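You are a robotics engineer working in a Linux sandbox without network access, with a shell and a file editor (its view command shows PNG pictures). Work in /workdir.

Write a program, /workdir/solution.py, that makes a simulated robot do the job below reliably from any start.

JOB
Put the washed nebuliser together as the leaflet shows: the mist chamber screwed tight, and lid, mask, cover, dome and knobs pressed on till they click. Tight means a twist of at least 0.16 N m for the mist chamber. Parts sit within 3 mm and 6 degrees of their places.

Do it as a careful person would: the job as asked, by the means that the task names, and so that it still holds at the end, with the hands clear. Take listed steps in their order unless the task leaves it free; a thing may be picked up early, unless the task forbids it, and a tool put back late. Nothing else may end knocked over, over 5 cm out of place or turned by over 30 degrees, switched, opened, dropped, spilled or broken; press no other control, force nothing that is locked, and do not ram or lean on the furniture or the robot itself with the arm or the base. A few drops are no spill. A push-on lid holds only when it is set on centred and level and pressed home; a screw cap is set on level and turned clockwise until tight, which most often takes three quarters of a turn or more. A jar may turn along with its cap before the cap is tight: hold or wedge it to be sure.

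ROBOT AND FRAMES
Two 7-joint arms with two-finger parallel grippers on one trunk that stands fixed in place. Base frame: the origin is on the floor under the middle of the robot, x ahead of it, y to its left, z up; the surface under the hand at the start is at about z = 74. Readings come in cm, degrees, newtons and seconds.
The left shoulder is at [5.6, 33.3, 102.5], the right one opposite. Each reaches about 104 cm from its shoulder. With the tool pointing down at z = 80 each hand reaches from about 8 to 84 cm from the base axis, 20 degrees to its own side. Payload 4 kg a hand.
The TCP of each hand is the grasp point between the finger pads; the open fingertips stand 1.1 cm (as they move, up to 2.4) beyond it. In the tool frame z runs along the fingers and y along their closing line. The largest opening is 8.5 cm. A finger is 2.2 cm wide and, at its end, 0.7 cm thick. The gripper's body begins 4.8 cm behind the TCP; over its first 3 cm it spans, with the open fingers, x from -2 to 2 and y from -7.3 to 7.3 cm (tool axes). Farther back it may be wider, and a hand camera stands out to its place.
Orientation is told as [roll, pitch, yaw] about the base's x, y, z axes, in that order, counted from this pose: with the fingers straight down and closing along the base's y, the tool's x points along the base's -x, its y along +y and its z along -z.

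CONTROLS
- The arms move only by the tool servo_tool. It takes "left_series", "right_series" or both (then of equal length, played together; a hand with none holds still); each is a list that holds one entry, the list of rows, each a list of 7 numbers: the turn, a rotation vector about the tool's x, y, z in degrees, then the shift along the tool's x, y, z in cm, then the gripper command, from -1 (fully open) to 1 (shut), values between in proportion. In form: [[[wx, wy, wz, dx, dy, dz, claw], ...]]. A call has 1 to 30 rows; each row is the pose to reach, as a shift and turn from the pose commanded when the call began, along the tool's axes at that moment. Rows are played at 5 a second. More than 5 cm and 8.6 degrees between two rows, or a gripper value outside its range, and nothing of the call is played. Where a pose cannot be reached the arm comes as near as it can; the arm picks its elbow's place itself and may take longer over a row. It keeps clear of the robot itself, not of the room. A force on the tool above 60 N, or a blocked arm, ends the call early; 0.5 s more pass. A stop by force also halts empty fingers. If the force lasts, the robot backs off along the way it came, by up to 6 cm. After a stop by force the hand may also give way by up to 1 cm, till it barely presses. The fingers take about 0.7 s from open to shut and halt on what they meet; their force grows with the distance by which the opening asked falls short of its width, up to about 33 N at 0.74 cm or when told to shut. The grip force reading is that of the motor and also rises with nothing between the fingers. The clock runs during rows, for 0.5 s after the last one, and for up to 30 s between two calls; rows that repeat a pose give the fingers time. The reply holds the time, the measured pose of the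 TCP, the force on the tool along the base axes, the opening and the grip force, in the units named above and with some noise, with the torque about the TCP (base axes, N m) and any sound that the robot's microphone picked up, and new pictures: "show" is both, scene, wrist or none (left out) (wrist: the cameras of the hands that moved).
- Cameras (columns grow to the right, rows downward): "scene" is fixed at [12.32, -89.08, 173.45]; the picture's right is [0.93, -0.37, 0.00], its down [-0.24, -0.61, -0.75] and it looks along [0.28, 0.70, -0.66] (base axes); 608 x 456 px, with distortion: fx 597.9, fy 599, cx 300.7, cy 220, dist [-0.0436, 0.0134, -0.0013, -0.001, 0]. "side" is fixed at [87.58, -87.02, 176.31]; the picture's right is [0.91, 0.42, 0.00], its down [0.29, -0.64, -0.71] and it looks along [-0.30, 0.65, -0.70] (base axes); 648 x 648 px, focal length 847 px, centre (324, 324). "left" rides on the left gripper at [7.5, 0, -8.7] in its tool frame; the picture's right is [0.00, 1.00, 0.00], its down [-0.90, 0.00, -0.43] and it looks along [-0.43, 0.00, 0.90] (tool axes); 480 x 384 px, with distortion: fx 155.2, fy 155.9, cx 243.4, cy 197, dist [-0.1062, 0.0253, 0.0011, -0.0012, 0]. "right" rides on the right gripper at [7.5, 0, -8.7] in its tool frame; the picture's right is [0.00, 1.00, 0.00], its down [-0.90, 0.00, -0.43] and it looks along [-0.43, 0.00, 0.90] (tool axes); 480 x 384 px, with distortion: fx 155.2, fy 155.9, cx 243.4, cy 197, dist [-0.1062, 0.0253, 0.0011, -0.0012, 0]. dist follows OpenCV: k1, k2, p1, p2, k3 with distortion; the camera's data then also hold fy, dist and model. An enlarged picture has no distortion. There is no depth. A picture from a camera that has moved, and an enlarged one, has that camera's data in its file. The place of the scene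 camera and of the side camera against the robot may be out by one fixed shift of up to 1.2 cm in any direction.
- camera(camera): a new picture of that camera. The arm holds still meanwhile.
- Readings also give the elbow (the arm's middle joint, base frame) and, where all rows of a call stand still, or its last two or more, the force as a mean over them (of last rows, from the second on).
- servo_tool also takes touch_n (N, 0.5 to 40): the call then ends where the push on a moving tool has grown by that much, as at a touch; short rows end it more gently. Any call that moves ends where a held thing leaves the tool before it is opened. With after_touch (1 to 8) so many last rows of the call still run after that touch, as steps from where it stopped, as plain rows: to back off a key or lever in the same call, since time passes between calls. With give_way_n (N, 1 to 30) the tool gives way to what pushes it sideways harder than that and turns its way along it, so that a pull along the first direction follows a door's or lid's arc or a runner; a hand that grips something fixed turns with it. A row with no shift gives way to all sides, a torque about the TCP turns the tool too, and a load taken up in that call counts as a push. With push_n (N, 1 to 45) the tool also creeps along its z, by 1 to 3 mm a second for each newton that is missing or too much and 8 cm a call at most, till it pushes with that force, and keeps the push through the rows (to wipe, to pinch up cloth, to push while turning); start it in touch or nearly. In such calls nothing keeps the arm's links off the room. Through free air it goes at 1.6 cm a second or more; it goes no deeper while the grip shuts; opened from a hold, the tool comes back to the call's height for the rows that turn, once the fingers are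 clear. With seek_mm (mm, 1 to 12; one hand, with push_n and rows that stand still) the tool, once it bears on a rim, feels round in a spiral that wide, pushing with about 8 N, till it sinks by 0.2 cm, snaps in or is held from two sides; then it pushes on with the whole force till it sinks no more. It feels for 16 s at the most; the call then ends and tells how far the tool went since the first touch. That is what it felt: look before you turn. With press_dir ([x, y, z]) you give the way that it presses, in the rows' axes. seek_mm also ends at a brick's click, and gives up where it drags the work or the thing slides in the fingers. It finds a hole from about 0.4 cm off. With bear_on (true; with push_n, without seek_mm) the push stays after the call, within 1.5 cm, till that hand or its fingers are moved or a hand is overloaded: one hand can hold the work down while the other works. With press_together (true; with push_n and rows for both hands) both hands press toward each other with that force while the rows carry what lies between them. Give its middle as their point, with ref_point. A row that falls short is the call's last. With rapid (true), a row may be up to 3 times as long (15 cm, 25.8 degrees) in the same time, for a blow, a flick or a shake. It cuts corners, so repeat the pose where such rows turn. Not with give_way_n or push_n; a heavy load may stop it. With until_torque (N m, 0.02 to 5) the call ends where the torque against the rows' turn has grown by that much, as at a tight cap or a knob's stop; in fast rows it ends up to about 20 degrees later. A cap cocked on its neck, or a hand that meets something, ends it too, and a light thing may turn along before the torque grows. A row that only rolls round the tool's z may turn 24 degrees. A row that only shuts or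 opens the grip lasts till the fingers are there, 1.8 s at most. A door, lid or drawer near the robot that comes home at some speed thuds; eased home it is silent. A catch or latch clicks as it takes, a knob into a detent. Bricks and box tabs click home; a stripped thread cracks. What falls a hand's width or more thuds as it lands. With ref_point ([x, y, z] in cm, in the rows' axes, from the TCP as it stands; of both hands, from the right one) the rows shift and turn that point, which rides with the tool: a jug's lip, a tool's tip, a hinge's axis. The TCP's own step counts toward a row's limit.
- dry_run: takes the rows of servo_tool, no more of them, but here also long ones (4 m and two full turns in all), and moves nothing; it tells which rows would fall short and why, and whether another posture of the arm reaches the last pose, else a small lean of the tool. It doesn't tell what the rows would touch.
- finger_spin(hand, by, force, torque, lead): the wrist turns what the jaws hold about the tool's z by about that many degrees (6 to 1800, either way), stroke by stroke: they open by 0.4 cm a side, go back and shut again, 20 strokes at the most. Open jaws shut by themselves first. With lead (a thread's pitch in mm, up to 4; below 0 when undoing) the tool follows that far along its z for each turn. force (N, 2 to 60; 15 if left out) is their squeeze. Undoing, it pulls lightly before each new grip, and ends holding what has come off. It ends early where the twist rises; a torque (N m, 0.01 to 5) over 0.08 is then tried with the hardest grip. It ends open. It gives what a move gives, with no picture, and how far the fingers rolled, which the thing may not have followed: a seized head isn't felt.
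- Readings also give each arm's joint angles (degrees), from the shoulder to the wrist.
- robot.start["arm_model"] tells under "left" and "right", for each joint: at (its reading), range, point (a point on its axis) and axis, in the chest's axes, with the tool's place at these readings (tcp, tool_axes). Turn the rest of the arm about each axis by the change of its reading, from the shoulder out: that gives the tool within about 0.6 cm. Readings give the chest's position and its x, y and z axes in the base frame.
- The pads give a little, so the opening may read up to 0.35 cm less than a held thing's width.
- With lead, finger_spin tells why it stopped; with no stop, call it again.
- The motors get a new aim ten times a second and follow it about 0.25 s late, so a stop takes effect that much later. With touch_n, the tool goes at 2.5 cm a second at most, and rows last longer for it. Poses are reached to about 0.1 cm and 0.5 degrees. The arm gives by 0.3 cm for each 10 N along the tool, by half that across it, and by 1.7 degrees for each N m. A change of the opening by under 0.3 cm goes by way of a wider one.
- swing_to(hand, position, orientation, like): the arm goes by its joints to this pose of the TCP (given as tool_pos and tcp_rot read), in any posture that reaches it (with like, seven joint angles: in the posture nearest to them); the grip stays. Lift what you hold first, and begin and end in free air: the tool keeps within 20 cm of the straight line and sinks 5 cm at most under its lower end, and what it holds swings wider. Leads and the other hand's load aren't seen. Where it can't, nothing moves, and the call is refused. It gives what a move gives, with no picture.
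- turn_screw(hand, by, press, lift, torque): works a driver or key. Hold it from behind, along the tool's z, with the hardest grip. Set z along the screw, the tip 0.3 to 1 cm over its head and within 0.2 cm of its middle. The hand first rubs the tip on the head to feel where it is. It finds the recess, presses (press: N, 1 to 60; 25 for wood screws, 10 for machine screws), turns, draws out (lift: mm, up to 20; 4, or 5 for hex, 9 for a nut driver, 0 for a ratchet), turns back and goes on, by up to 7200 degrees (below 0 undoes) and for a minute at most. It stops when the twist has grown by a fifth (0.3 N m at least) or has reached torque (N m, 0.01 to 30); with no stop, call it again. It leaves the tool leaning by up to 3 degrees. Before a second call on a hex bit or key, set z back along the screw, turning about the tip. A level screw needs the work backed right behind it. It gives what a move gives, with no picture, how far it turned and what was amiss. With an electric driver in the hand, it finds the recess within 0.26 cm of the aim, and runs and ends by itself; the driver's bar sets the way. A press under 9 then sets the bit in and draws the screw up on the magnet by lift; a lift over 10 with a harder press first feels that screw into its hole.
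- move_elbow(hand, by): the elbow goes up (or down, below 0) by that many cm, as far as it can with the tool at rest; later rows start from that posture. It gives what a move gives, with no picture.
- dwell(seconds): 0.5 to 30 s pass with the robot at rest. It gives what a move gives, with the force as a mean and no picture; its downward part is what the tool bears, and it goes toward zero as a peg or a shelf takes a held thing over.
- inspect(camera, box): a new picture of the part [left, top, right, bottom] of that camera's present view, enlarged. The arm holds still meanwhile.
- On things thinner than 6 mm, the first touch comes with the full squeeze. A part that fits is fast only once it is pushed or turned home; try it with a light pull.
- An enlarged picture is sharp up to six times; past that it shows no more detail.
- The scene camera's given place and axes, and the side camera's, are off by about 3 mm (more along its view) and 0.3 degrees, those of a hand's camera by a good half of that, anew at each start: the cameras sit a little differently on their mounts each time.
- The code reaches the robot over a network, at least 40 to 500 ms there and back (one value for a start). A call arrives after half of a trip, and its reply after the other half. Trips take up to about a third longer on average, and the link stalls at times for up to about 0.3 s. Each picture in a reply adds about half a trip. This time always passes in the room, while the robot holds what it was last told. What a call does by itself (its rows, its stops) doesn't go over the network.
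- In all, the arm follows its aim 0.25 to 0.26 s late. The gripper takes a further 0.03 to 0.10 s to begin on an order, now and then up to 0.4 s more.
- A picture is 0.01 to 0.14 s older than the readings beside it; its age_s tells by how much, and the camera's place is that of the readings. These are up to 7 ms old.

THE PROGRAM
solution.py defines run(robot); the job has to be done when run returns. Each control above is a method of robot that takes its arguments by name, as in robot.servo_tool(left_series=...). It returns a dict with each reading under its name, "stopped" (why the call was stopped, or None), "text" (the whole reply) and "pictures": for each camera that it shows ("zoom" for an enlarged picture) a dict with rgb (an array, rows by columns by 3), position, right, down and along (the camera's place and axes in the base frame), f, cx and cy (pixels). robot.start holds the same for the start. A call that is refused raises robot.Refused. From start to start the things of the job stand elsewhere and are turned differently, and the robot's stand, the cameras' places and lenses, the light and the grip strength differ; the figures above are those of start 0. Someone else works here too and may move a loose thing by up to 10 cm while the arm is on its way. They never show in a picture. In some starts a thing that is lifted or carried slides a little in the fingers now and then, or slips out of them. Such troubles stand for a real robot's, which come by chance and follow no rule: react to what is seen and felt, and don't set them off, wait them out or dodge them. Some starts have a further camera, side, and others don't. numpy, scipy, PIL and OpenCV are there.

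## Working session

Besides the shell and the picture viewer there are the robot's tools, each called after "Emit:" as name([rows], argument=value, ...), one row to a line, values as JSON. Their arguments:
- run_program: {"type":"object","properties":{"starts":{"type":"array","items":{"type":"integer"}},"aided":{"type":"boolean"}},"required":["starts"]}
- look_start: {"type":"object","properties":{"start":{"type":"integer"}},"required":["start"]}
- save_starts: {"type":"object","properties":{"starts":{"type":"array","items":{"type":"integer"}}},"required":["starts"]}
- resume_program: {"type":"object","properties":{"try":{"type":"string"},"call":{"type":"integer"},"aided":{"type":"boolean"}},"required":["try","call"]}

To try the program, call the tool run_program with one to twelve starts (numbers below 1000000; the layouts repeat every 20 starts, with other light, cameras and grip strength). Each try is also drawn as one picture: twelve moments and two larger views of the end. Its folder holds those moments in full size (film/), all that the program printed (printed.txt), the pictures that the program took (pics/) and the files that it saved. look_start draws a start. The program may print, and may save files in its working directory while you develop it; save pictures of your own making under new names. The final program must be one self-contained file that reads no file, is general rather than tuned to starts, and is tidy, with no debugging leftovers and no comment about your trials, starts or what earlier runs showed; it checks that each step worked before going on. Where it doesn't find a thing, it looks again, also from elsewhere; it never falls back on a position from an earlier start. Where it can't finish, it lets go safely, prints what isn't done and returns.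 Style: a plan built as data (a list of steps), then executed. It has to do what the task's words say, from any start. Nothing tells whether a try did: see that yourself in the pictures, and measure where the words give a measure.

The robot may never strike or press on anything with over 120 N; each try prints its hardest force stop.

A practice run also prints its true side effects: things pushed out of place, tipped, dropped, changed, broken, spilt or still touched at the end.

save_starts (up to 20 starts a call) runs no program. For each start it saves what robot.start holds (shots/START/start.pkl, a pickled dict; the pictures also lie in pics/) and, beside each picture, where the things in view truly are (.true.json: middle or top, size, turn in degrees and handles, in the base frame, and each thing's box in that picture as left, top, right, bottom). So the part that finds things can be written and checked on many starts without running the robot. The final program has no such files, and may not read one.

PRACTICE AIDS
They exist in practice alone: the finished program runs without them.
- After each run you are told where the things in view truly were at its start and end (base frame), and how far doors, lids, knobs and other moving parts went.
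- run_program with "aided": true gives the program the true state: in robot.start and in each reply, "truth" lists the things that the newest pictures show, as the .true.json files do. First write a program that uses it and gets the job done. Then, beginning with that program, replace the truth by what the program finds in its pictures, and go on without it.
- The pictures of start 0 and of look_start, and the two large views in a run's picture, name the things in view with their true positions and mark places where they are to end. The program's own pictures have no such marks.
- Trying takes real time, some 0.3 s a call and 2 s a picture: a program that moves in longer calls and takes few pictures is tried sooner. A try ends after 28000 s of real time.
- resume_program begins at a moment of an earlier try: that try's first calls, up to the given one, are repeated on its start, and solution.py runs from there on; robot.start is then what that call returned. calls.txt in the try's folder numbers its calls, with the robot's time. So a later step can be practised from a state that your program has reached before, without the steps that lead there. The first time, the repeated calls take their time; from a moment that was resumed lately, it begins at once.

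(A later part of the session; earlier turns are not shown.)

```bash
cd /workdir && cat src/c_things.py src/d_vision.py
```

```text
# ---------------------------------------------------------------- the nebuliser

DECK = 7.0
TANK, FLOAT_WELL, FILTER_WELL = (-6.11, 0.79, DECK), (1.33, -0.39, DECK), (8.53, 3.63, DECK)
DUCT_WELLS = (-1.30, 5.02, DECK), (3.31, 5.03, DECK)
SHAFTS = (3.74, -4.60, DECK), (8.95, -3.98, DECK)
BLUE = [(-0.98, 0.52)]

UNIT = Kind('unit', [
    Turned([(3.1, 0), (3.1, 0.73), (2.56, 0.73), (2.56, 2.08), (2.1, 2.08), (2.1, 0), (0.9, 0), (0, 0)], TANK),
    well(0.96, 1.275, 1.27, FLOAT_WELL), well(1.66, 1.97, 1.28, FILTER_WELL),
    *(well(0.94, 1.255, 1.27, at) for at in DUCT_WELLS), *(rod(0.295, 1.15, at) for at in SHAFTS)],
    [(-0.03, 0.08)], round=False)
HOUSING = Kind('housing', [Block((-11.5, -7.25, 0), (11.5, 7.25, DECK), 0.5)], round=False)
RINGS = Kind('sockets', [well(1.9, 3.1, 1, TANK), rod(0.9, 1, TANK), *UNIT.pieces[1:]])

FILTER = Kind('air filter', [plug(1.6, 2.0, 0.11)],
              [(0.02, 0.06)], (-2.2, -0.6), grip=(3.2, 1.35), waist=(3.2, 1.0), lies=[90])
FLOAT = Kind('water float', [plug(0.9, 2.36, 0.15)],
             [(1.4, -0.1), (0.8, -0.05)], grip=(1.8, 1.45), waist=(1.8, 1.2), lies=[90])
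COVER = Kind('filter cover', [cap(2.02, 2.3, 2.2, 2.43)],
             [(-0.03, 0.08)], (-0.9, 0.6), grip=(4.6, 0.6), waist=(4.6, 1.3), lies=[90, 180])
DOME = Kind('float dome', [cap(1.32, 1.6, 3.1, 3.3)],
            [(-0.12, 0.14)], (-0.9, 0.5), grip=(3.2, 1.2), waist=(3.2, 1.8), lies=[90, 180])
KNOB = Kind('control knob', [cap(0.33, 1.33, 1.3, 1.73)],
            BLUE, grip=(2.7, 0.4), waist=(2.7, 0.9), lies=[90, 180])
DUCT = Kind('air duct', [Block((-3.38, -1.1, 2.4), (3.38, 1.1, 4.0), 0.65),
                         rod(0.9, 2.4, (-2.3, 0, 0)), rod(0.9, 2.4, (2.3, 0, 0))],
            BLUE, grip=(2.2, 2.1), waist=(2.2, 3.2), lies=[90, 180], round=False)
SEAL = Kind('tank seal', [Turned([(1.75, 0), (2.03, 0), (2.03, 0.8), (2.5, 0.8), (2.5, 1.27), (1.87, 1.27), (1.75, 1.15),
                                  (1.75, 0)])],
            [(0.63, -0.55)], grip=(5.0, 0.75), waist=(5.0, 1.05), lies=[90, 180])
CUP = Kind('solution cup', [Turned([(0, 0), (1.27, 0), (1.27, 0.3), (1.6, 1.4), (1.6, 2.16), (2.33, 2.16), (2.33, 2.5),
                                    (2.0, 2.5), (2.0, 3.67), (1.7, 3.67), (1.7, 2.5), (1.0, 0.3), (0, 0.3)])],
           [(0.15, -0.9)], grip=(4.0, 2.65), waist=(4.7, 2.35), lies=[64, 106, 180])
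CHAMBER = Kind('mist chamber', [Turned([(2.62, 0), (2.95, 0), (2.91, 1.1), (2.91, 7.45), (2.74, 7.45), (2.62, 7.35),
                                        (2.62, 4.98), (2.13, 4.98), (2.13, 4.9), (2.62, 4.9), (2.62, 0)])],
               [(-0.11, 0.12), (-0.2, 0.2), (-0.4, 0.33), (-0.7, 0.46)], (-1.3, 0.3),
               grip=(5.8, 4.5), waist=(5.8, 4.2), lies=[90, 180])
GUARD = Kind('splash guard', [Turned([(0, 0), (2.5, 0), (2.5, 0.3), (0.69, 0.3), (0.69, 3.08), (0, 3.08)])],
             [(-0.92, -0.41)], grip=(1.4, 1.9), waist=(5.0, 0.15), lies=[122])
LID = Kind('chamber lid', [Turned([(0.9, 0.8), (2.3, 0.8), (2.3, 0), (2.58, 0), (2.58, 0.8), (2.87, 0.8), (2.87, 1.31),
                                   (1.19, 1.31), (1.19, 3.39), (1.09, 3.48), (0.9, 3.48), (0.9, 0.8)])],
           BLUE, grip=(2.4, 1.65), waist=(5.8, 1.1), lies=[130, 180])
MASK = Kind('face mask', [Turned([(1.22, 0), (1.51, 0), (1.51, 2.4), (2.9, 4.48), (2.9, 5.23), (2.7, 5.36), (2.42, 5.36),
                                  (2.42, 4.45), (1.22, 2.4), (1.22, 0)])],
            [(-0.49, -0.02)], grip=(5.8, 3.8), waist=(5.8, 5.0), lies=[73, 180])


@dataclass(frozen=True)
class Step:
    """A part goes straight down onto a thing, to a seat in that thing's frame, which it starts to enter `entry` higher."""
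    part: Kind
    onto: Kind
    seat: tuple
    entry: float
    fixing: str


PLAN = [
    Step(FILTER, UNIT, FILTER_WELL, 1.3, 'rest'),
    Step(FLOAT, UNIT, FLOAT_WELL, 1.3, 'rest'),
    Step(COVER, UNIT, FILTER_WELL, 2.0, 'click'),
    Step(DOME, UNIT, FLOAT_WELL, 2.4, 'click'),
    Step(KNOB, UNIT, SHAFTS[0], 1.2, 'click'),
    Step(KNOB, UNIT, SHAFTS[1], 1.2, 'click'),
    Step(DUCT, UNIT, tuple(np.mean(DUCT_WELLS, 0)), 1.3, 'rest'),
    Step(SEAL, UNIT, (*TANK[:2], DECK + 1.4), 0.8, 'rest'),
    Step(CUP, SEAL, (0, 0, -0.9), 2.2, 'rest'),
    Step(CHAMBER, UNIT, (*TANK[:2], DECK + 0.9), 3.4, 'screw'),
    Step(GUARD, CHAMBER, (0, 0, 5.2), 2.3, 'rest'),
    Step(LID, CHAMBER, (0, 0, 6.7), 1.6, 'click'),
    Step(MASK, LID, (0, 0, 1.2), 2.2, 'click'),
]


# ---------------------------------------------------------------- seeing

class View:
    """A picture with its camera; `mount` is the measured error of the camera's given place."""

    def __init__(self, picture, mount=np.zeros(6)):
        self.picture = picture
        self.f = np.array([picture['f'], picture.get('fy', picture['f'])], float)
        self.centre = np.array([picture['cx'], picture['cy']], float)
        self.size = np.array(picture['rgb'].shape[1::-1], float)
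        axes = np.array([picture['right'], picture['down'], picture['along']], float).T
        self.given = Pose(np.array(picture['position'], float), Rotation.from_matrix(axes).as_matrix())
        self.remount(mount)
        rgb = picture['rgb'].astype(np.float32)
        self.tone = cv2.GaussianBlur(np.log(rgb + 12), (0, 0), 0.9)
        colour = np.log(cv2.GaussianBlur(rgb, (0, 0), 1.0) + 4)
        colour = np.dstack([colour[..., 0] - colour[..., 1], colour[..., 2] - colour[..., 1], colour.mean(2)])
        self.colour = colour - table_colour(colour)
        dx, dy = (cv2.Sobel(self.tone, cv2.CV_32F, i, 1 - i, scale=1 / 8) for i in (1, 0))
        xx, yy, xy = (dx * dx).sum(2), (dy * dy).sum(2), (dx * dy).sum(2)
        self.grain = np.dstack([xx - yy, 2 * xy]) / (xx + yy + 0.03 ** 2)[..., None]

    def remount(self, mount):
        self.camera = self.given @ Pose(mount[:3], spin(mount[3:]))
        self.eye = self.camera.p

    def project(self, points):
        d = self.camera.into(points)
        xy = d[..., :2] / np.maximum(d[..., 2:], 1e-3)
        if self.picture.get('dist') is not None:
            k1, k2 = self.picture['dist'][:2]
            r2 = (xy * xy).sum(-1, keepdims=True)
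            xy = xy * (1 + r2 * (k1 + r2 * k2))
        return xy * self.f + self.centre

    def on_level(self, pixel, z):
        ray = self.camera.R @ np.append((pixel - self.centre) / self.f, 1)
        return self.eye + ray * (z - self.eye[2]) / ray[2]

    def scale(self, point):
        """Pixels to the centimetre at a point."""
        return self.f[0] / max(self.camera.into(point)[2], 1)

    def shows(self, points, margin=3):
        pixels = self.project(points)
        return np.all((pixels > margin) & (pixels < self.size - margin), -1)

    def across(self, points, along):
        """Pixels of edge points, and the directions across the edges there."""
        pixels = self.project(points)
        t = normed(self.project(points + 0.01 * along) - pixels)
        return pixels, np.stack([-t[:, 1], t[:, 0]], 1)

    def likeness(self, kind):
        """For each pixel, from 0 to 1, how like the kind's colour it is."""
        red, blue = self.colour[..., 0], self.colour[..., 1]
        off = np.min([np.hypot(red - r, blue - b) / (0.02 + 0.3 * math.hypot(r, b)) for r, b in kind.tints], 0)
        low, high = kind.shade
        beyond = np.maximum(np.maximum(low - self.colour[..., 2], self.colour[..., 2] - high), 0) / 0.15
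        return np.exp(-np.square(off * off) / 2 - beyond * beyond / 2).astype(np.float32)

    def nearest_edges(self, pixels, across, reach):
        """How far across from each pixel the likeliest edge lies, and how strong it is."""
        s = np.arange(-reach - 1.5, reach + 1.6, 0.5)
        probe = pixels[:, None] + s[None, :, None] * across[:, None]
        beside = (across[:, ::-1] * [1, -1])[:, None]
        tone = sum(sample(self.tone, probe + k * beside) for k in (-2, 0, 2)) / 3
        step, s = np.linalg.norm(tone[:, 4:] - tone[:, :-4], axis=2), s[2:-2]
        peak = (step[:, 1:-1] >= step[:, :-2]) & (step[:, 1:-1] > step[:, 2:])
        merit = peak * np.sqrt(step[:, 1:-1]) * np.exp(-0.7 * (s[1:-1] / reach) ** 2)
        i, j = np.arange(len(pixels)), merit.argmax(1) + 1
        a, b, c = step[i, j - 1], step[i, j], step[i, j + 1]
        offset = s[j] + np.clip(0.25 * (a - c) / np.minimum(a - 2 * b + c, -1e-9), -0.5, 0.5)
        return offset, b * (merit.max(1) > 0)

    def match(self, body, reach, others):
        """Pairs the body's edges with the picture's: the body's points, the pixels, and how much each pair counts."""
        points, along = body.edges(self.eye, 0.1, others)
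        seen, scale = self.shows(points, 5), self.scale(body.middle)
        if seen.sum() >= 20:
            pixels, across = self.across(points[seen], along[seen])
            offset, strength = self.nearest_edges(pixels, across, max(reach * scale, 2.0))
            yield (self, body.pose.into(points[seen]), pixels + offset[:, None] * across, across,
                   np.full(len(pixels), scale), np.clip((strength - 0.025) / 0.1, 0, 1))

    def unexplained(self, kind, known):
        """The likeness to a kind, but not where known things of much the same colour stand."""
        likeness = self.likeness(kind)
        for body in known:
            for piece in body.kind.pieces if body.kind.resembles(kind) else ():
                points = body.pose.out(piece.skin())
                if self.shows(points).any():
                    cv2.fillConvexPoly(likeness, cv2.convexHull(self.project(points).clip(-1e4, 1e4).astype(np.int32)), 0.0)
        return likeness

    def patches(self, kind, likeness, point):
        """For each pixel, how like the middle of a patch of the kind's size, at the distance of a point, it is."""
        radius = 0.55 * kind.size * self.scale(point)
        return cv2.GaussianBlur(likeness, (0, 0), radius) - 0.8 * cv2.blur(likeness, (int(7 * radius) | 1,) * 2)

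    def spots(self, kind, likeness, most):
        """The pixels in the middle of the likeliest such patches."""
        point = self.on_level(self.size / 2, TABLE)
        patches = self.patches(kind, likeness, point)
        for _ in range(most):
            _, best, _, pixel = cv2.minMaxLoc(patches)
            if best > 0.1:
                cv2.circle(patches, pixel, int(1.2 * kind.size * self.scale(point)), 0.0, -1)
                yield np.array(pixel) + 0.5


def sample(image, pixels):
    pixels = (pixels - 0.5).astype(np.float32)
    return cv2.remap(image, pixels[..., 0], pixels[..., 1], cv2.INTER_LINEAR)


def table_colour(colour):
    """The commonest light grey of a picture, which is the table's or the unit's."""
    pixels = colour[::4, ::4].reshape(-1, 3)
    pixels = pixels[np.abs(pixels[:, :2]).max(1) < 0.22]
    if len(pixels) < 50:
        return np.array([0, 0, np.median(colour[..., 2])], np.float32)
    return np.median(pixels[pixels[:, 2] >= np.percentile(pixels[:, 2], 45)], 0)


def agreement(view, body, shifts, others=(), grain=None):
    """For each shift of the body, from -1 to 1, how well the picture has edges where the body has."""
    points, along = body.edges(view.eye, body.kind.size / 12, others)
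    seen = view.shows(points)
    if seen.sum() < 10:
        return np.zeros(len(shifts))
    _, n = view.across(points[seen], along[seen])
    found = sample(view.grain if grain is None else grain, view.project(points[seen] + shifts[:, None]))
    return (found * np.stack([n[:, 0] ** 2 - n[:, 1] ** 2, 2 * n[:, 0] * n[:, 1]], 1)).sum(2).mean(1)


def filling(view, body, shifts, likeness):
    """For each shift of the body, from -1 to 1, how well its colour fills its outline and ends there."""
    within, around = (sample(likeness, view.project(points + shifts[:, None])).mean(1) for points in body.outline(view.eye))
    return within - 1.5 * around


def slide(view, body, span, others=(), likeness=None, axes=np.eye(3)[:2]):
    """Shifts the body along two axes, by up to `span`, to where the picture agrees best."""
    steps = np.linspace(-span, span, 15)
    shifts = lattice(steps, steps) @ axes
    grain = cv2.GaussianBlur(view.grain, (0, 0), max(0.5, span / 14 * view.scale(body.middle)))
    merit = agreement(view, body, shifts, others, grain)
    if likeness is not None:
        merit = merit + filling(view, body, shifts, likeness)
    body.pose, body.score = body.pose.shifted(shifts[merit.argmax()]), merit.max()
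    return body


def fit(views, body, freedom, others=(), reaches=(0.3, 0.15, 0.08), frame=None):
    """Moves the body till its edges lie on those of one picture or several; body.score becomes the share that was found.

    freedom: how far it may be expected to shift along and turn about the axes of `frame`.
    """
    frame = frame or Pose(body.middle, np.eye(3))
    first, spread = frame.inverse() @ body.pose, np.array(freedom, float)
    free, x = np.flatnonzero(spread), np.zeros(6)

    def misses(x):
        body.pose = frame @ Pose(x[:3], spin(x[3:])) @ first
        return np.concatenate([((view.project(body.pose.out(points)) - pixels) * across).sum(1) / scale
                               for view, points, pixels, across, scale, _ in matches])

    for reach in reaches:
        matches = [match for view in np.atleast_1d(views) for match in view.match(body, reach, others)]
        if not matches:
            body.score = 0.0
            break
        scale, weights = (np.concatenate([match[i] for match in matches]) for i in (4, 5))
        for _ in range(3):
            miss = misses(x)
            slopes = np.stack([(misses(x + 0.01 * np.eye(6)[i]) - miss) / 0.01 for i in free], 1)
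            w = weights / (1 + (miss / np.maximum(reach / 3, 0.5 / scale)) ** 2) / 0.1 ** 2
            x[free] -= np.linalg.solve(slopes.T * w @ slopes + np.diag(spread[free] ** -2),
                                       slopes.T @ (w * miss) + x[free] / spread[free] ** 2)
        found = np.minimum(2 * weights, 1) * (abs(misses(x)) < 0.04 + 0.7 / scale)
        body.score, body.support = float(found.mean()), float((found - 0.5).sum())
    return body


def align(view, unit, span, others=()):
    """The unit as a picture shows it, where it is known to within `span` and a few degrees."""
    tries = [slide(view, Body(unit.kind, unit.pose @ placed(0, 0, 0, yaw)), span, others) for yaw in (-3, -1.5, 0, 1.5, 3)]
    return fit(view, max(tries, key=lambda body: body.score), [0.5, 0.5, 0, 0, 0, 2], others)


def mount_error(views, unit):
    """The error of a hand camera's mount, from pictures of the unit from several sides. Also corrects the unit."""
    def misses(x):
        for view in views:
            view.remount(x[3:])
        pose = unit.pose @ placed(x[0], x[1], 0, x[2])
        return np.concatenate([(view.project(pose.out(points)) - pixels).ravel() / view.scale(pose.p)
                               for view, points, pixels in marks] + [0.3 * x[3:]])

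    for depths, least in ((np.linspace(-1.2, 1.2, 7), 0.55), ([0], 0.65)):
        marks = []
        for view in views:
            tries = [align(view, Body(UNIT, unit.pose.shifted(depth * view.camera.R[:, 2])), 1.0) for depth in depths]
            tries = [fit(view, body, [0.5, 0.5, 0.4, 0.3, 0.3, 2], reaches=(0.2, 0.1, 0.06))
                     for body in sorted(tries, key=lambda body: -body.score)[:2]]
            seen = max(tries, key=lambda body: body.score)
            if seen.score > least:
                points = UNIT.skin[view.shows(seen.skin())][::5]
                marks.append((view, points, view.project(seen.pose.out(points))))
        if len(marks) < 3:
            return None
        x = least_squares(misses, np.zeros(9)).x
        misses(x)
        unit.pose = unit.pose @ placed(x[0], x[1], 0, x[2])
    return x[3:]


def colouring(view, body, others=()):
    """The share of what shows of the body that has its colour."""
    points = body.outline(view.eye)[0]
    seen = view.shows(points) & ~np.any([other.hides(points, view.eye) for other in others] + [points[:, 0] < -1e9], 0)
    return sample(view.likeness(body.kind), view.project(points[seen][None])).mean() if seen.any() else 0.0


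def sightings(view, kind, known=()):
    """The likeliest bodies of a kind that stand on the table in a picture."""
    likeness, found = view.likeness(kind), []
    for pixel in view.spots(kind, view.unexplained(kind, known), 4):
        x, y, _ = view.on_level(pixel, TABLE + kind.height / 2)
        tries = [slide(view, Body(kind, placed(x, y, TABLE, yaw)), 0.55 * kind.size, likeness=likeness)
                 for yaw in range(0, 1 if kind.round else 180, 15)]
        body = max(tries, key=lambda body: body.score)
        if body.score > 0.3:
            fit(view, body, [0.5, 0.5, 0, 0, 0, 10 * (not kind.round)])
            body.score *= max(filling(view, body, np.zeros((1, 3)), likeness)[0], 0) * view.shows(body.skin()).mean()
            found.append(body)
    return found


def attitudes(kind):
    """Ways for a part to be turned, some 20 degrees from each other."""
    return [turn('z', yaw) @ turn('x', tilt) @ turn('z', twist) for tilt in np.linspace(0, 180, 11)
            for yaw in np.linspace(0, 360, 1 + int(19 * math.sin(math.radians(tilt))), endpoint=False)
            for twist in range(0, 1 if kind.round else 180, 20)]


def locate(views, kind, near, known):
    """A part near a point, however it lies, from pictures taken from several sides."""
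    steps = np.linspace(-4, 4, 21)
    points = near + lattice(steps, steps, steps * 1.5)
    points = points[(points[:, 2] > TABLE + 0.5) & np.all([view.shows(points) for view in views], 0)]
    if not len(points):
        return Body(kind, placed(*near))
    likenesses = [view.unexplained(kind, known) for view in views]
    merit = sum(sample(view.patches(kind, likeness, near), view.project(points[None]))[0] for view, likeness in zip(views, likenesses))
    middle = points[merit.argmax()]
    likenesses = [np.maximum(likeness, 0.5 * view.likeness(kind)) for view, likeness in zip(views, likenesses)]
    known = [body for body in known if body.distance(middle[None])[0] < kind.size + 4]
    tries = [Body(kind, Pose(middle - R[:, 2] * kind.height / 2, R)) for R in attitudes(kind)]
    for span, keep in ((0.4 + 0.25 * kind.size, 30), (0.15 + 0.08 * kind.size, 12)):
        shifts = lattice(*[np.linspace(-span, span, 5)] * 3)
        grains = [cv2.GaussianBlur(view.grain, (0, 0), span / 5 * view.scale(middle)) for view in views]
        for body in tries:
            merit = sum(2 * agreement(view, body, shifts, known if len(tries) <= 30 else (), grain) + filling(view, body, shifts, likeness)
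                        for view, grain, likeness in zip(views, grains, likenesses))
            body.pose, body.score = body.pose.shifted(shifts[merit.argmax()]), merit.max()
        tries = sorted(tries, key=lambda body: -body.score)[:keep]
    freedom, reaches = [0.5, 0.5, 0.5, 12, 12, 12], (0.4, 0.3, 0.2, 0.12, 0.08)
    best = max((fit(views, body, freedom, known, reaches) for body in tries), key=lambda body: body.support)
    over = best.pose @ Pose(UP * kind.height, turn('x', 180))
    return max(best, fit(views, Body(kind, over), freedom, known, reaches[2:]), key=lambda body: body.support)


def sight_unit(views, others=()):
    """The unit as these pictures show it: a plan of its light deck and dark sockets is laid over theirs."""
    def relief(plan, known):
        return known * (plan - cv2.GaussianBlur(plan * known, (0, 0), 5) / (cv2.GaussianBlur(known, (0, 0), 5) + 1e-3))

    xs, ys, near = np.arange(10, 95, 0.35), np.arange(-55, 55, 0.35), np.arange(-45, 46) * 0.35
    level = lattice(xs, ys, [TABLE + DECK + 0.5]).reshape(len(xs), len(ys), 3)
    total, weights = 0, 1e-6
    for view in views:
        known = view.shows(level).astype(np.float32)
        weight = known / (1 + (np.linalg.norm(level[..., :2] - view.eye[:2], axis=2) / 12) ** 4)
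        total = total + weight * np.clip(relief(sample(view.colour[..., 2], view.project(level)), known), -0.25, 0.25)
        weights = weights + weight
    plan, spots = (total / weights).astype(np.float32), lattice(near, near, [DECK - 0.1])
    deck, sockets = (Body(kind, placed(0, 0, 0)).hides(spots - UP * (kind is HOUSING), 1e4 * UP) for kind in (HOUSING, RINGS))
    stamp = relief((deck - 1.8 * sockets).reshape(91, 91).astype(np.float32), np.ones((91, 91), np.float32))
    best = []
    for yaw in range(0, 360, 3):
        turned = cv2.warpAffine(stamp, cv2.getRotationMatrix2D((45, 45), yaw, 1), (91, 91))
        _, merit, _, (j, i) = cv2.minMaxLoc(cv2.matchTemplate(plan, turned, cv2.TM_CCORR))
        best.append((merit, xs[i + 45], ys[j + 45], TABLE, yaw))
    unit = Body(UNIT, placed(*max(best)[1:]))
    return align(max(views, key=lambda view: view.shows(unit.skin()).mean()), unit, 1.0, others)
```

```bash
cd /workdir && cat src/e_hand.py src/z_dev.py; cat dev/t5.py
```

```text
# ---------------------------------------------------------------- the hands

class Setback(Exception):
    """Something did not go as meant, and the step has to be tried anew."""


def tool_axes(yaw, lean=0.0):
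    """Fingers down and the camera on the side that `yaw` points away from; `lean` tips the fingers toward `yaw`."""
    return turn('z', yaw) @ turn('y', -lean) @ FINGERS_DOWN


def tip_length(width):
    """How far the fingertips stand beyond the TCP at an opening."""
    return 1.1 + 5.7 * (math.sqrt(1 - (0.643 - (8.5 - width) / 11.4) ** 2) - 0.766)


@functools.lru_cache(maxsize=None)
def fingers(width):
    tip, half = tip_length(width), width / 2
    return Kind('fingers', [block for s in (-1, 1) for block in (
        Block((-1.1, s * half, tip - 3.8), (1.1, s * (half + 0.7), tip)),
        Block((-1.1, s * (half + 0.7), tip - 3.8), (1.1, s * (half + 1.4), tip - 0.7)),
        Block((-1.5, s * (half + 0.5), -4.8), (1.5, s * (half + 2.9), tip - 3.4)))])


@functools.lru_cache(maxsize=None)
def gripper(width):
    """The whole hand at an opening, in the tool's frame."""
    pieces = [Block((-2, -7.3, -7.8), (2, 7.3, -4.8)), *(rod(4.5, 4, (0, 0, -11.8 - 4 * i)) for i in range(7)), Block((-7, -2.5, -17), (-4, 2.5, -9)),
              Block((5, -2.5, -13), (10, 2.5, -6.7)), Block((4, -4.5, -23), (9, 4.5, -16))]
    return Kind('gripper', pieces + fingers(width).pieces)


class Hand:
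    def __init__(self, robot, side, readings):
        self.robot, self.side, self.readings = robot, side, readings
        self.sign = 1 if side == 'left' else -1
        model = robot.start['arm_model'][side]
        joints = np.array(model['point'])
        self.shoulder = np.array(robot.start['chest position']) + [*joints[0][:2], joints[1][2]]
        self.upper, self.fore = np.linalg.norm(joints[3] - joints[1]), np.linalg.norm(joints[5] - joints[3])
        self.length = np.linalg.norm(joints[5] - model['tcp'])
        self.rest = Pose(np.array([30.0, 48 * self.sign, TABLE + 30]), tool_axes(90 * self.sign))
        self.lens = View(robot.start['pictures'][side])
        self.lens.given = self.pose.inverse() @ self.lens.given
        self.mount = np.zeros(6)
        self.lens.remount(self.mount)
        self.claw = -1.0
        self.held, self.held_width = None, 0.0
        self.heard = ''

    def read(self, name):
        return self.readings[f'{self.side}_{name}']

    @property
    def pose(self):
        return Pose(np.array(self.read('tool_pos'), float), turn('xyz', self.read('tcp_rot')) @ FINGERS_DOWN)

    @property
    def width(self):
        return round(max(float(self.read('grip_width')), 0.0), 1)

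    def call(self, control, **arguments):
        try:
            reply = getattr(self.robot, control)(**arguments)
        except self.robot.Refused as refusal:
            raise Setback(f'a call was refused ({refusal})')
        self.readings.update(reply)
        self.heard += str(reply.get('heard', ''))
        return reply

    def holding(self):
        return self.held is not None and self.width > self.held_width - 0.8

    def load(self):
        """The held part where it now is."""
        return Body(self.held.kind, self.pose @ self.held.pose)

    def posture(self, pose):
        """The span from shoulder to wrist, and the wrist's bend and roll, with the elbow up."""
        arm = pose.p - self.length * pose.R[:, 2] - self.shoulder
        span, along = np.linalg.norm(arm), normed(arm)
        a = (span ** 2 + self.upper ** 2 - self.fore ** 2) / (2 * span)
        elbow = a * along + math.sqrt(max(self.upper ** 2 - a * a, 0)) * normed(UP - along[2] * along)
        fore = normed(arm - elbow) @ pose.R
        return span, math.degrees(math.acos(np.clip(fore[2], -1, 1))), -self.sign * heading(fore)

    def reaches(self, pose):
        span, bend, roll = self.posture(pose)
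        return 25.5 < span < 71.5 and bend < 110 and abs(roll) < 160

    def bearing(self, point):
        return heading(point - self.shoulder)

    def play(self, rows, **options):
        series = [[[float(v) for v in row] for row in rows]]
        return self.call('servo_tool', **{self.side + '_series': series}, **options)

    def path(self, *targets, step=4.5):
        """Poses through the targets, turning the way round that keeps the wrist off its stop."""
        poses, roll = [self.pose], self.read('joint angles')[6]
        for target in targets:
            first = poses[-1]
            rel = first.R.T @ target.R
            twist = heading((rel[0, 0] + rel[1, 1], rel[1, 0] - rel[0, 1]))
            tilt, ways = spin_of(rel @ turn('z', -twist)), []
            for angle in (twist, twist - math.copysign(360, twist)):
                n = 1 + int(max(np.linalg.norm(target.p - first.p) / step, math.hypot(angle, *tilt) / 8.0))
                leg = [Pose(first.p + s * (target.p - first.p), first.R @ spin(s * tilt) @ turn('z', s * angle))
                       for s in np.arange(1, n + 1) / n]
                ways.append((np.unwrap([roll] + [self.posture(pose)[2] for pose in leg], period=360)[-1], leg))
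                if abs(ways[0][0]) < 190:
                    break
            roll, leg = min(ways, key=lambda way: abs(way[0]))
            poses += leg
        return poses[1:]

    def go(self, *targets, step=4.5, rest=1, **options):
        """Moves through the targets, and tells whether something stopped the move."""
        poses, origin = self.path(*targets, step=step) + [targets[-1]] * rest, self.pose
        while poses:
            batch, poses = poses[:30], poses[30:]
            steps = [origin.inverse() @ pose for pose in batch]
            count = next((i for i, s in enumerate(steps) if np.linalg.norm(spin_of(s.R)) > 170), len(steps))
            batch, poses = batch[:count], batch[count:] + poses
            reply = self.play([[*spin_of(s.R), *s.p, self.claw] for s in steps[:count]], **options)
            if self.held and not self.holding():
                raise Setback('it left the fingers')
            if reply['stopped']:
                return True
            origin = batch[-1]
        return False

    def miss(self, target):
        """How far the tool is from a pose, with a degree counted as a millimetre."""
        error = self.pose.inverse() @ target
        return max(np.linalg.norm(error.p), 0.1 * np.linalg.norm(spin_of(error.R)))

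    def settle(self, target, within):
        for share in (1.0, 0.7, 0.7, 0.5):
            if self.miss(target) < within:
                break
            self.go(target.shifted((1 - share) * (self.pose.p - target.p)), step=1.5, rest=2)

    def aim_fingers(self, width):
        self.claw = float(np.clip(1 - 2 * width / 8.5, -1, 1))

    def grip(self, width):
        self.aim_fingers(width)
        self.play([[0, 0, 0, 0, 0, 0, self.claw]] * 2)

    def push(self, force, **options):
        """Presses along the fingers with a force."""
        self.play([[0, 0, 0, 0, 0, 0, self.claw]] * 6, push_n=force, **options)

    def clicked(self):
        """Whether a catch was heard to take, and not to let go after that."""
        return self.heard.rfind('snap') > self.heard.rfind('pop')

    def swing(self, target):
        """Goes to a pose in free air by the joints, into the plain elbow-up posture."""
        like = [-self.sign * self.bearing(target.p), 20, 0, 85, 0, 75, self.posture(target)[2]]
        orientation = Rotation.from_matrix(target.R @ FINGERS_DOWN).as_euler('xyz', degrees=True)
        return self.call('swing_to', hand=self.side, position=[float(v) for v in target.p],
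                         orientation=[float(v) for v in orientation], like=[float(v) for v in like])

    def look(self, points, margin=5):
        """An enlarged picture of the hand's camera that takes in these points."""
        pixels, size = self.lens.project(self.pose.into(points)), self.lens.size
        low, high = np.clip(pixels.min(0) - margin, 0, size), np.clip(pixels.max(0) + margin, 0, size)
        half = size / 2 * np.clip(((high - low) / size).max(), 1 / 6, 1)
        middle = np.clip((low + high) / 2, half, size - half)
        box = [int(round(v)) for v in (*(middle - half), *(middle + half))]
        return View(self.robot.inspect(camera=self.side, box=box)['pictures']['zoom'], self.mount)

    def fingers(self):
        """What the fingers may hide from the hand's camera."""
        return Body(fingers(self.width), self.pose)

    def over(self, point, yaw, height):
        """The pose with the camera above a point, drawn in toward the shoulder as far as the reach needs."""
        pose = Pose(np.array([point[0], point[1], height]), tool_axes(yaw))
        pose = pose.shifted(-(pose.R @ self.lens.eye) * [1, 1, 0])
        outward = normed((pose.p - self.shoulder) * [1, 1, 0])
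        while self.posture(pose)[0] > 71:
            pose = pose.shifted(-outward)
        while self.posture(pose)[0] < 26:
            pose = pose.shifted(outward)
        return pose



# DEV ONLY
import pickle, time, re, traceback
from PIL import Image
np.set_printoptions(precision=2, suppress=True, legacy='1.25')
_N = [0]; _LOG = []; _T = {}
def _w(*words):
    with open('log.txt', 'a') as f: f.write(' '.join(str(w) for w in words) + '\n')
_print = print
def print(*words):
    _w('!!', *words); _print(f'[{_N[0]}]', *words)
def note(tag, view, bodies, *words, others=()):
    if view is None: return _w('#   ', tag, *words)
    im = view.picture['rgb'].astype(np.float32); im = (np.clip(im / np.percentile(im, 99.5), 0, 1) ** .75 * 255).astype(np.uint8)
    for b, col in zip(bodies, [(255, 0, 0), (255, 255, 0), (0, 255, 0)] * 9):
        P, _ = b.edges(view.eye, 0.1, [o for o in others if o is not b])
        for u in view.project(P[view.shows(P)]): im[int(u[1]), int(u[0])] = col
    _N[0] += 1
    Image.fromarray(im).save(f'n{_N[0]:03d}_{tag}.jpg', quality=90)
    ser = lambda b: (b.kind.name, b.pose.p, b.pose.R, b.kind.pieces[3].at[1] * 2 - .7 if b.kind.name == 'fingers' else b.score)
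    _LOG.append((tag, view.picture, view.camera.p, view.camera.R, [ser(b) for b in bodies], [ser(b) for b in others], _T.get('truth')))
    _w(f'#[{_N[0]}]', tag, *words)
_call = Hand.call
def _logged(self, control, **a):
    r = _call(self, control, **a)
    odd = [l.replace("the force on the tool changed by as much as was asked; the commanded pose now lies on the row's line, as far along as the tool got", 'TOUCH') for l in r['text'].split('\n') if not re.match(r'(left_|right_|time_s|chest|left joints|right joints)', l)]
    opts = {k: v for k, v in a.items() if 'series' not in k}
    n = len(a.get(self.side + '_series', [[]])[0])
    _w(f"{r['time_s']} {self.side[0]} {control[:5]} n={n} {opts or ''} -> {self.read('tool_pos')} {self.read('tcp_rot')} F{self.read('wrist_force')} w{self.read('grip_width')} j7={self.read('joint angles')[6]}", *odd)
    return r
Hand.call = _logged
_run = run
def run(robot):
    _insp = robot.inspect
    def insp(**a):
        r = _insp(**a); _T['truth'] = r.get('truth'); return r
    try: robot.inspect = insp
    except Exception: pass
    try: _run(robot)
    except Exception: _w('!!', traceback.format_exc()); raise
    finally: pickle.dump(_LOG, open('notes.pkl', 'wb'))

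import random
def run(robot):
    job = Job(robot); job.survey(); out = []
    rng = random.Random(int(job.unit.pose.p[0] * 1000))
    def names(kind): return [kind.name, 'round ' + kind.name]
    for step in PLAN:
      try:
        fake = Step(step.part, UNIT, (*TANK[:2], DECK + {GUARD: 6, LID: 7.6, MASK: 8.8}.get(step.part, 1)), step.entry, 'rest') if step.onto is not UNIT else step
        if not any(b.kind is step.part for b in job.loose): continue
        hand = job.fetch(fake)
        target = job.placings(hand, fake)[0].pose.shifted(UP * (step.entry + 2.8))
        play, state = hand.play, {'done': False}
        def dropping(rows, **o):
            if not state['done'] and len(rows) > 3:
                k = rng.randint(2, len(rows) - 1); state['done'] = (k, len(rows))
                hand.held = None; hand.aim_fingers(min(8.5, hand.width + 1.2))
                rows = [[*r[:6], hand.claw if i >= k else r[6]] for i, r in enumerate(rows)]
            return play(rows, **o)
        hand.play = dropping; first = hand.pose.p
        job.travel(hand, target); hand.play = play
        hand.aim_fingers(8.5); job.travel(hand, hand.rest)
        truth = robot.camera(camera='scene')['truth']
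        taken = [b.middle for b in job.loose] + [np.array(o['true']['centre']) for o in out if o['true']]
        ts = [t for t in truth if t['name'] in names(step.part)]
        t = max(ts, key=lambda t: min(np.linalg.norm(t['centre'] - m) for m in taken)) if ts else None
        rec = dict(name=step.part.name, true=t, views=[], first=first, last=target.p, k=state['done'], truth=truth, unit=(job.unit.pose.p, job.unit.pose.R),
                   loose=[(b.kind.name, b.pose.p, b.pose.R) for b in job.loose])
        out.append(rec)
        _w('!!', step.part.name, state['done'], first, t and (t['centre'], t['tilt'], t['foot_top_z']))
        if t is None or t['centre'][2] < 73: continue
        c = np.array(t['centre'])
        v = job.view_from_above(c + [rng.uniform(-8, 8), rng.uniform(-8, 8), 0]); hand = job.active
        rec['views'].append((v.picture, v.camera.p, v.camera.R, hand.pose.p, hand.pose.R))
        yaw = heading(-hand.pose.R[:, 0])
        for off in ((-9, 0, 0), (4, 8, 0), (4, -8, 0)):
            job.travel(hand, hand.over(c + turn('z', yaw) @ off, yaw, TABLE + 17))
            v = hand.look(c + (step.part.size + 2.5) * np.vstack([np.eye(3), -np.eye(3)]))
            rec['views'].append((v.picture, v.camera.p, v.camera.R, hand.pose.p, hand.pose.R))
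      except Setback as e:
        _w('!!', step.part.name, e); job.recover()
        if job.active.held: job.active.held = None; job.active.grip(8.5)
    pickle.dump(out, open('drops.pkl', 'wb'))
```

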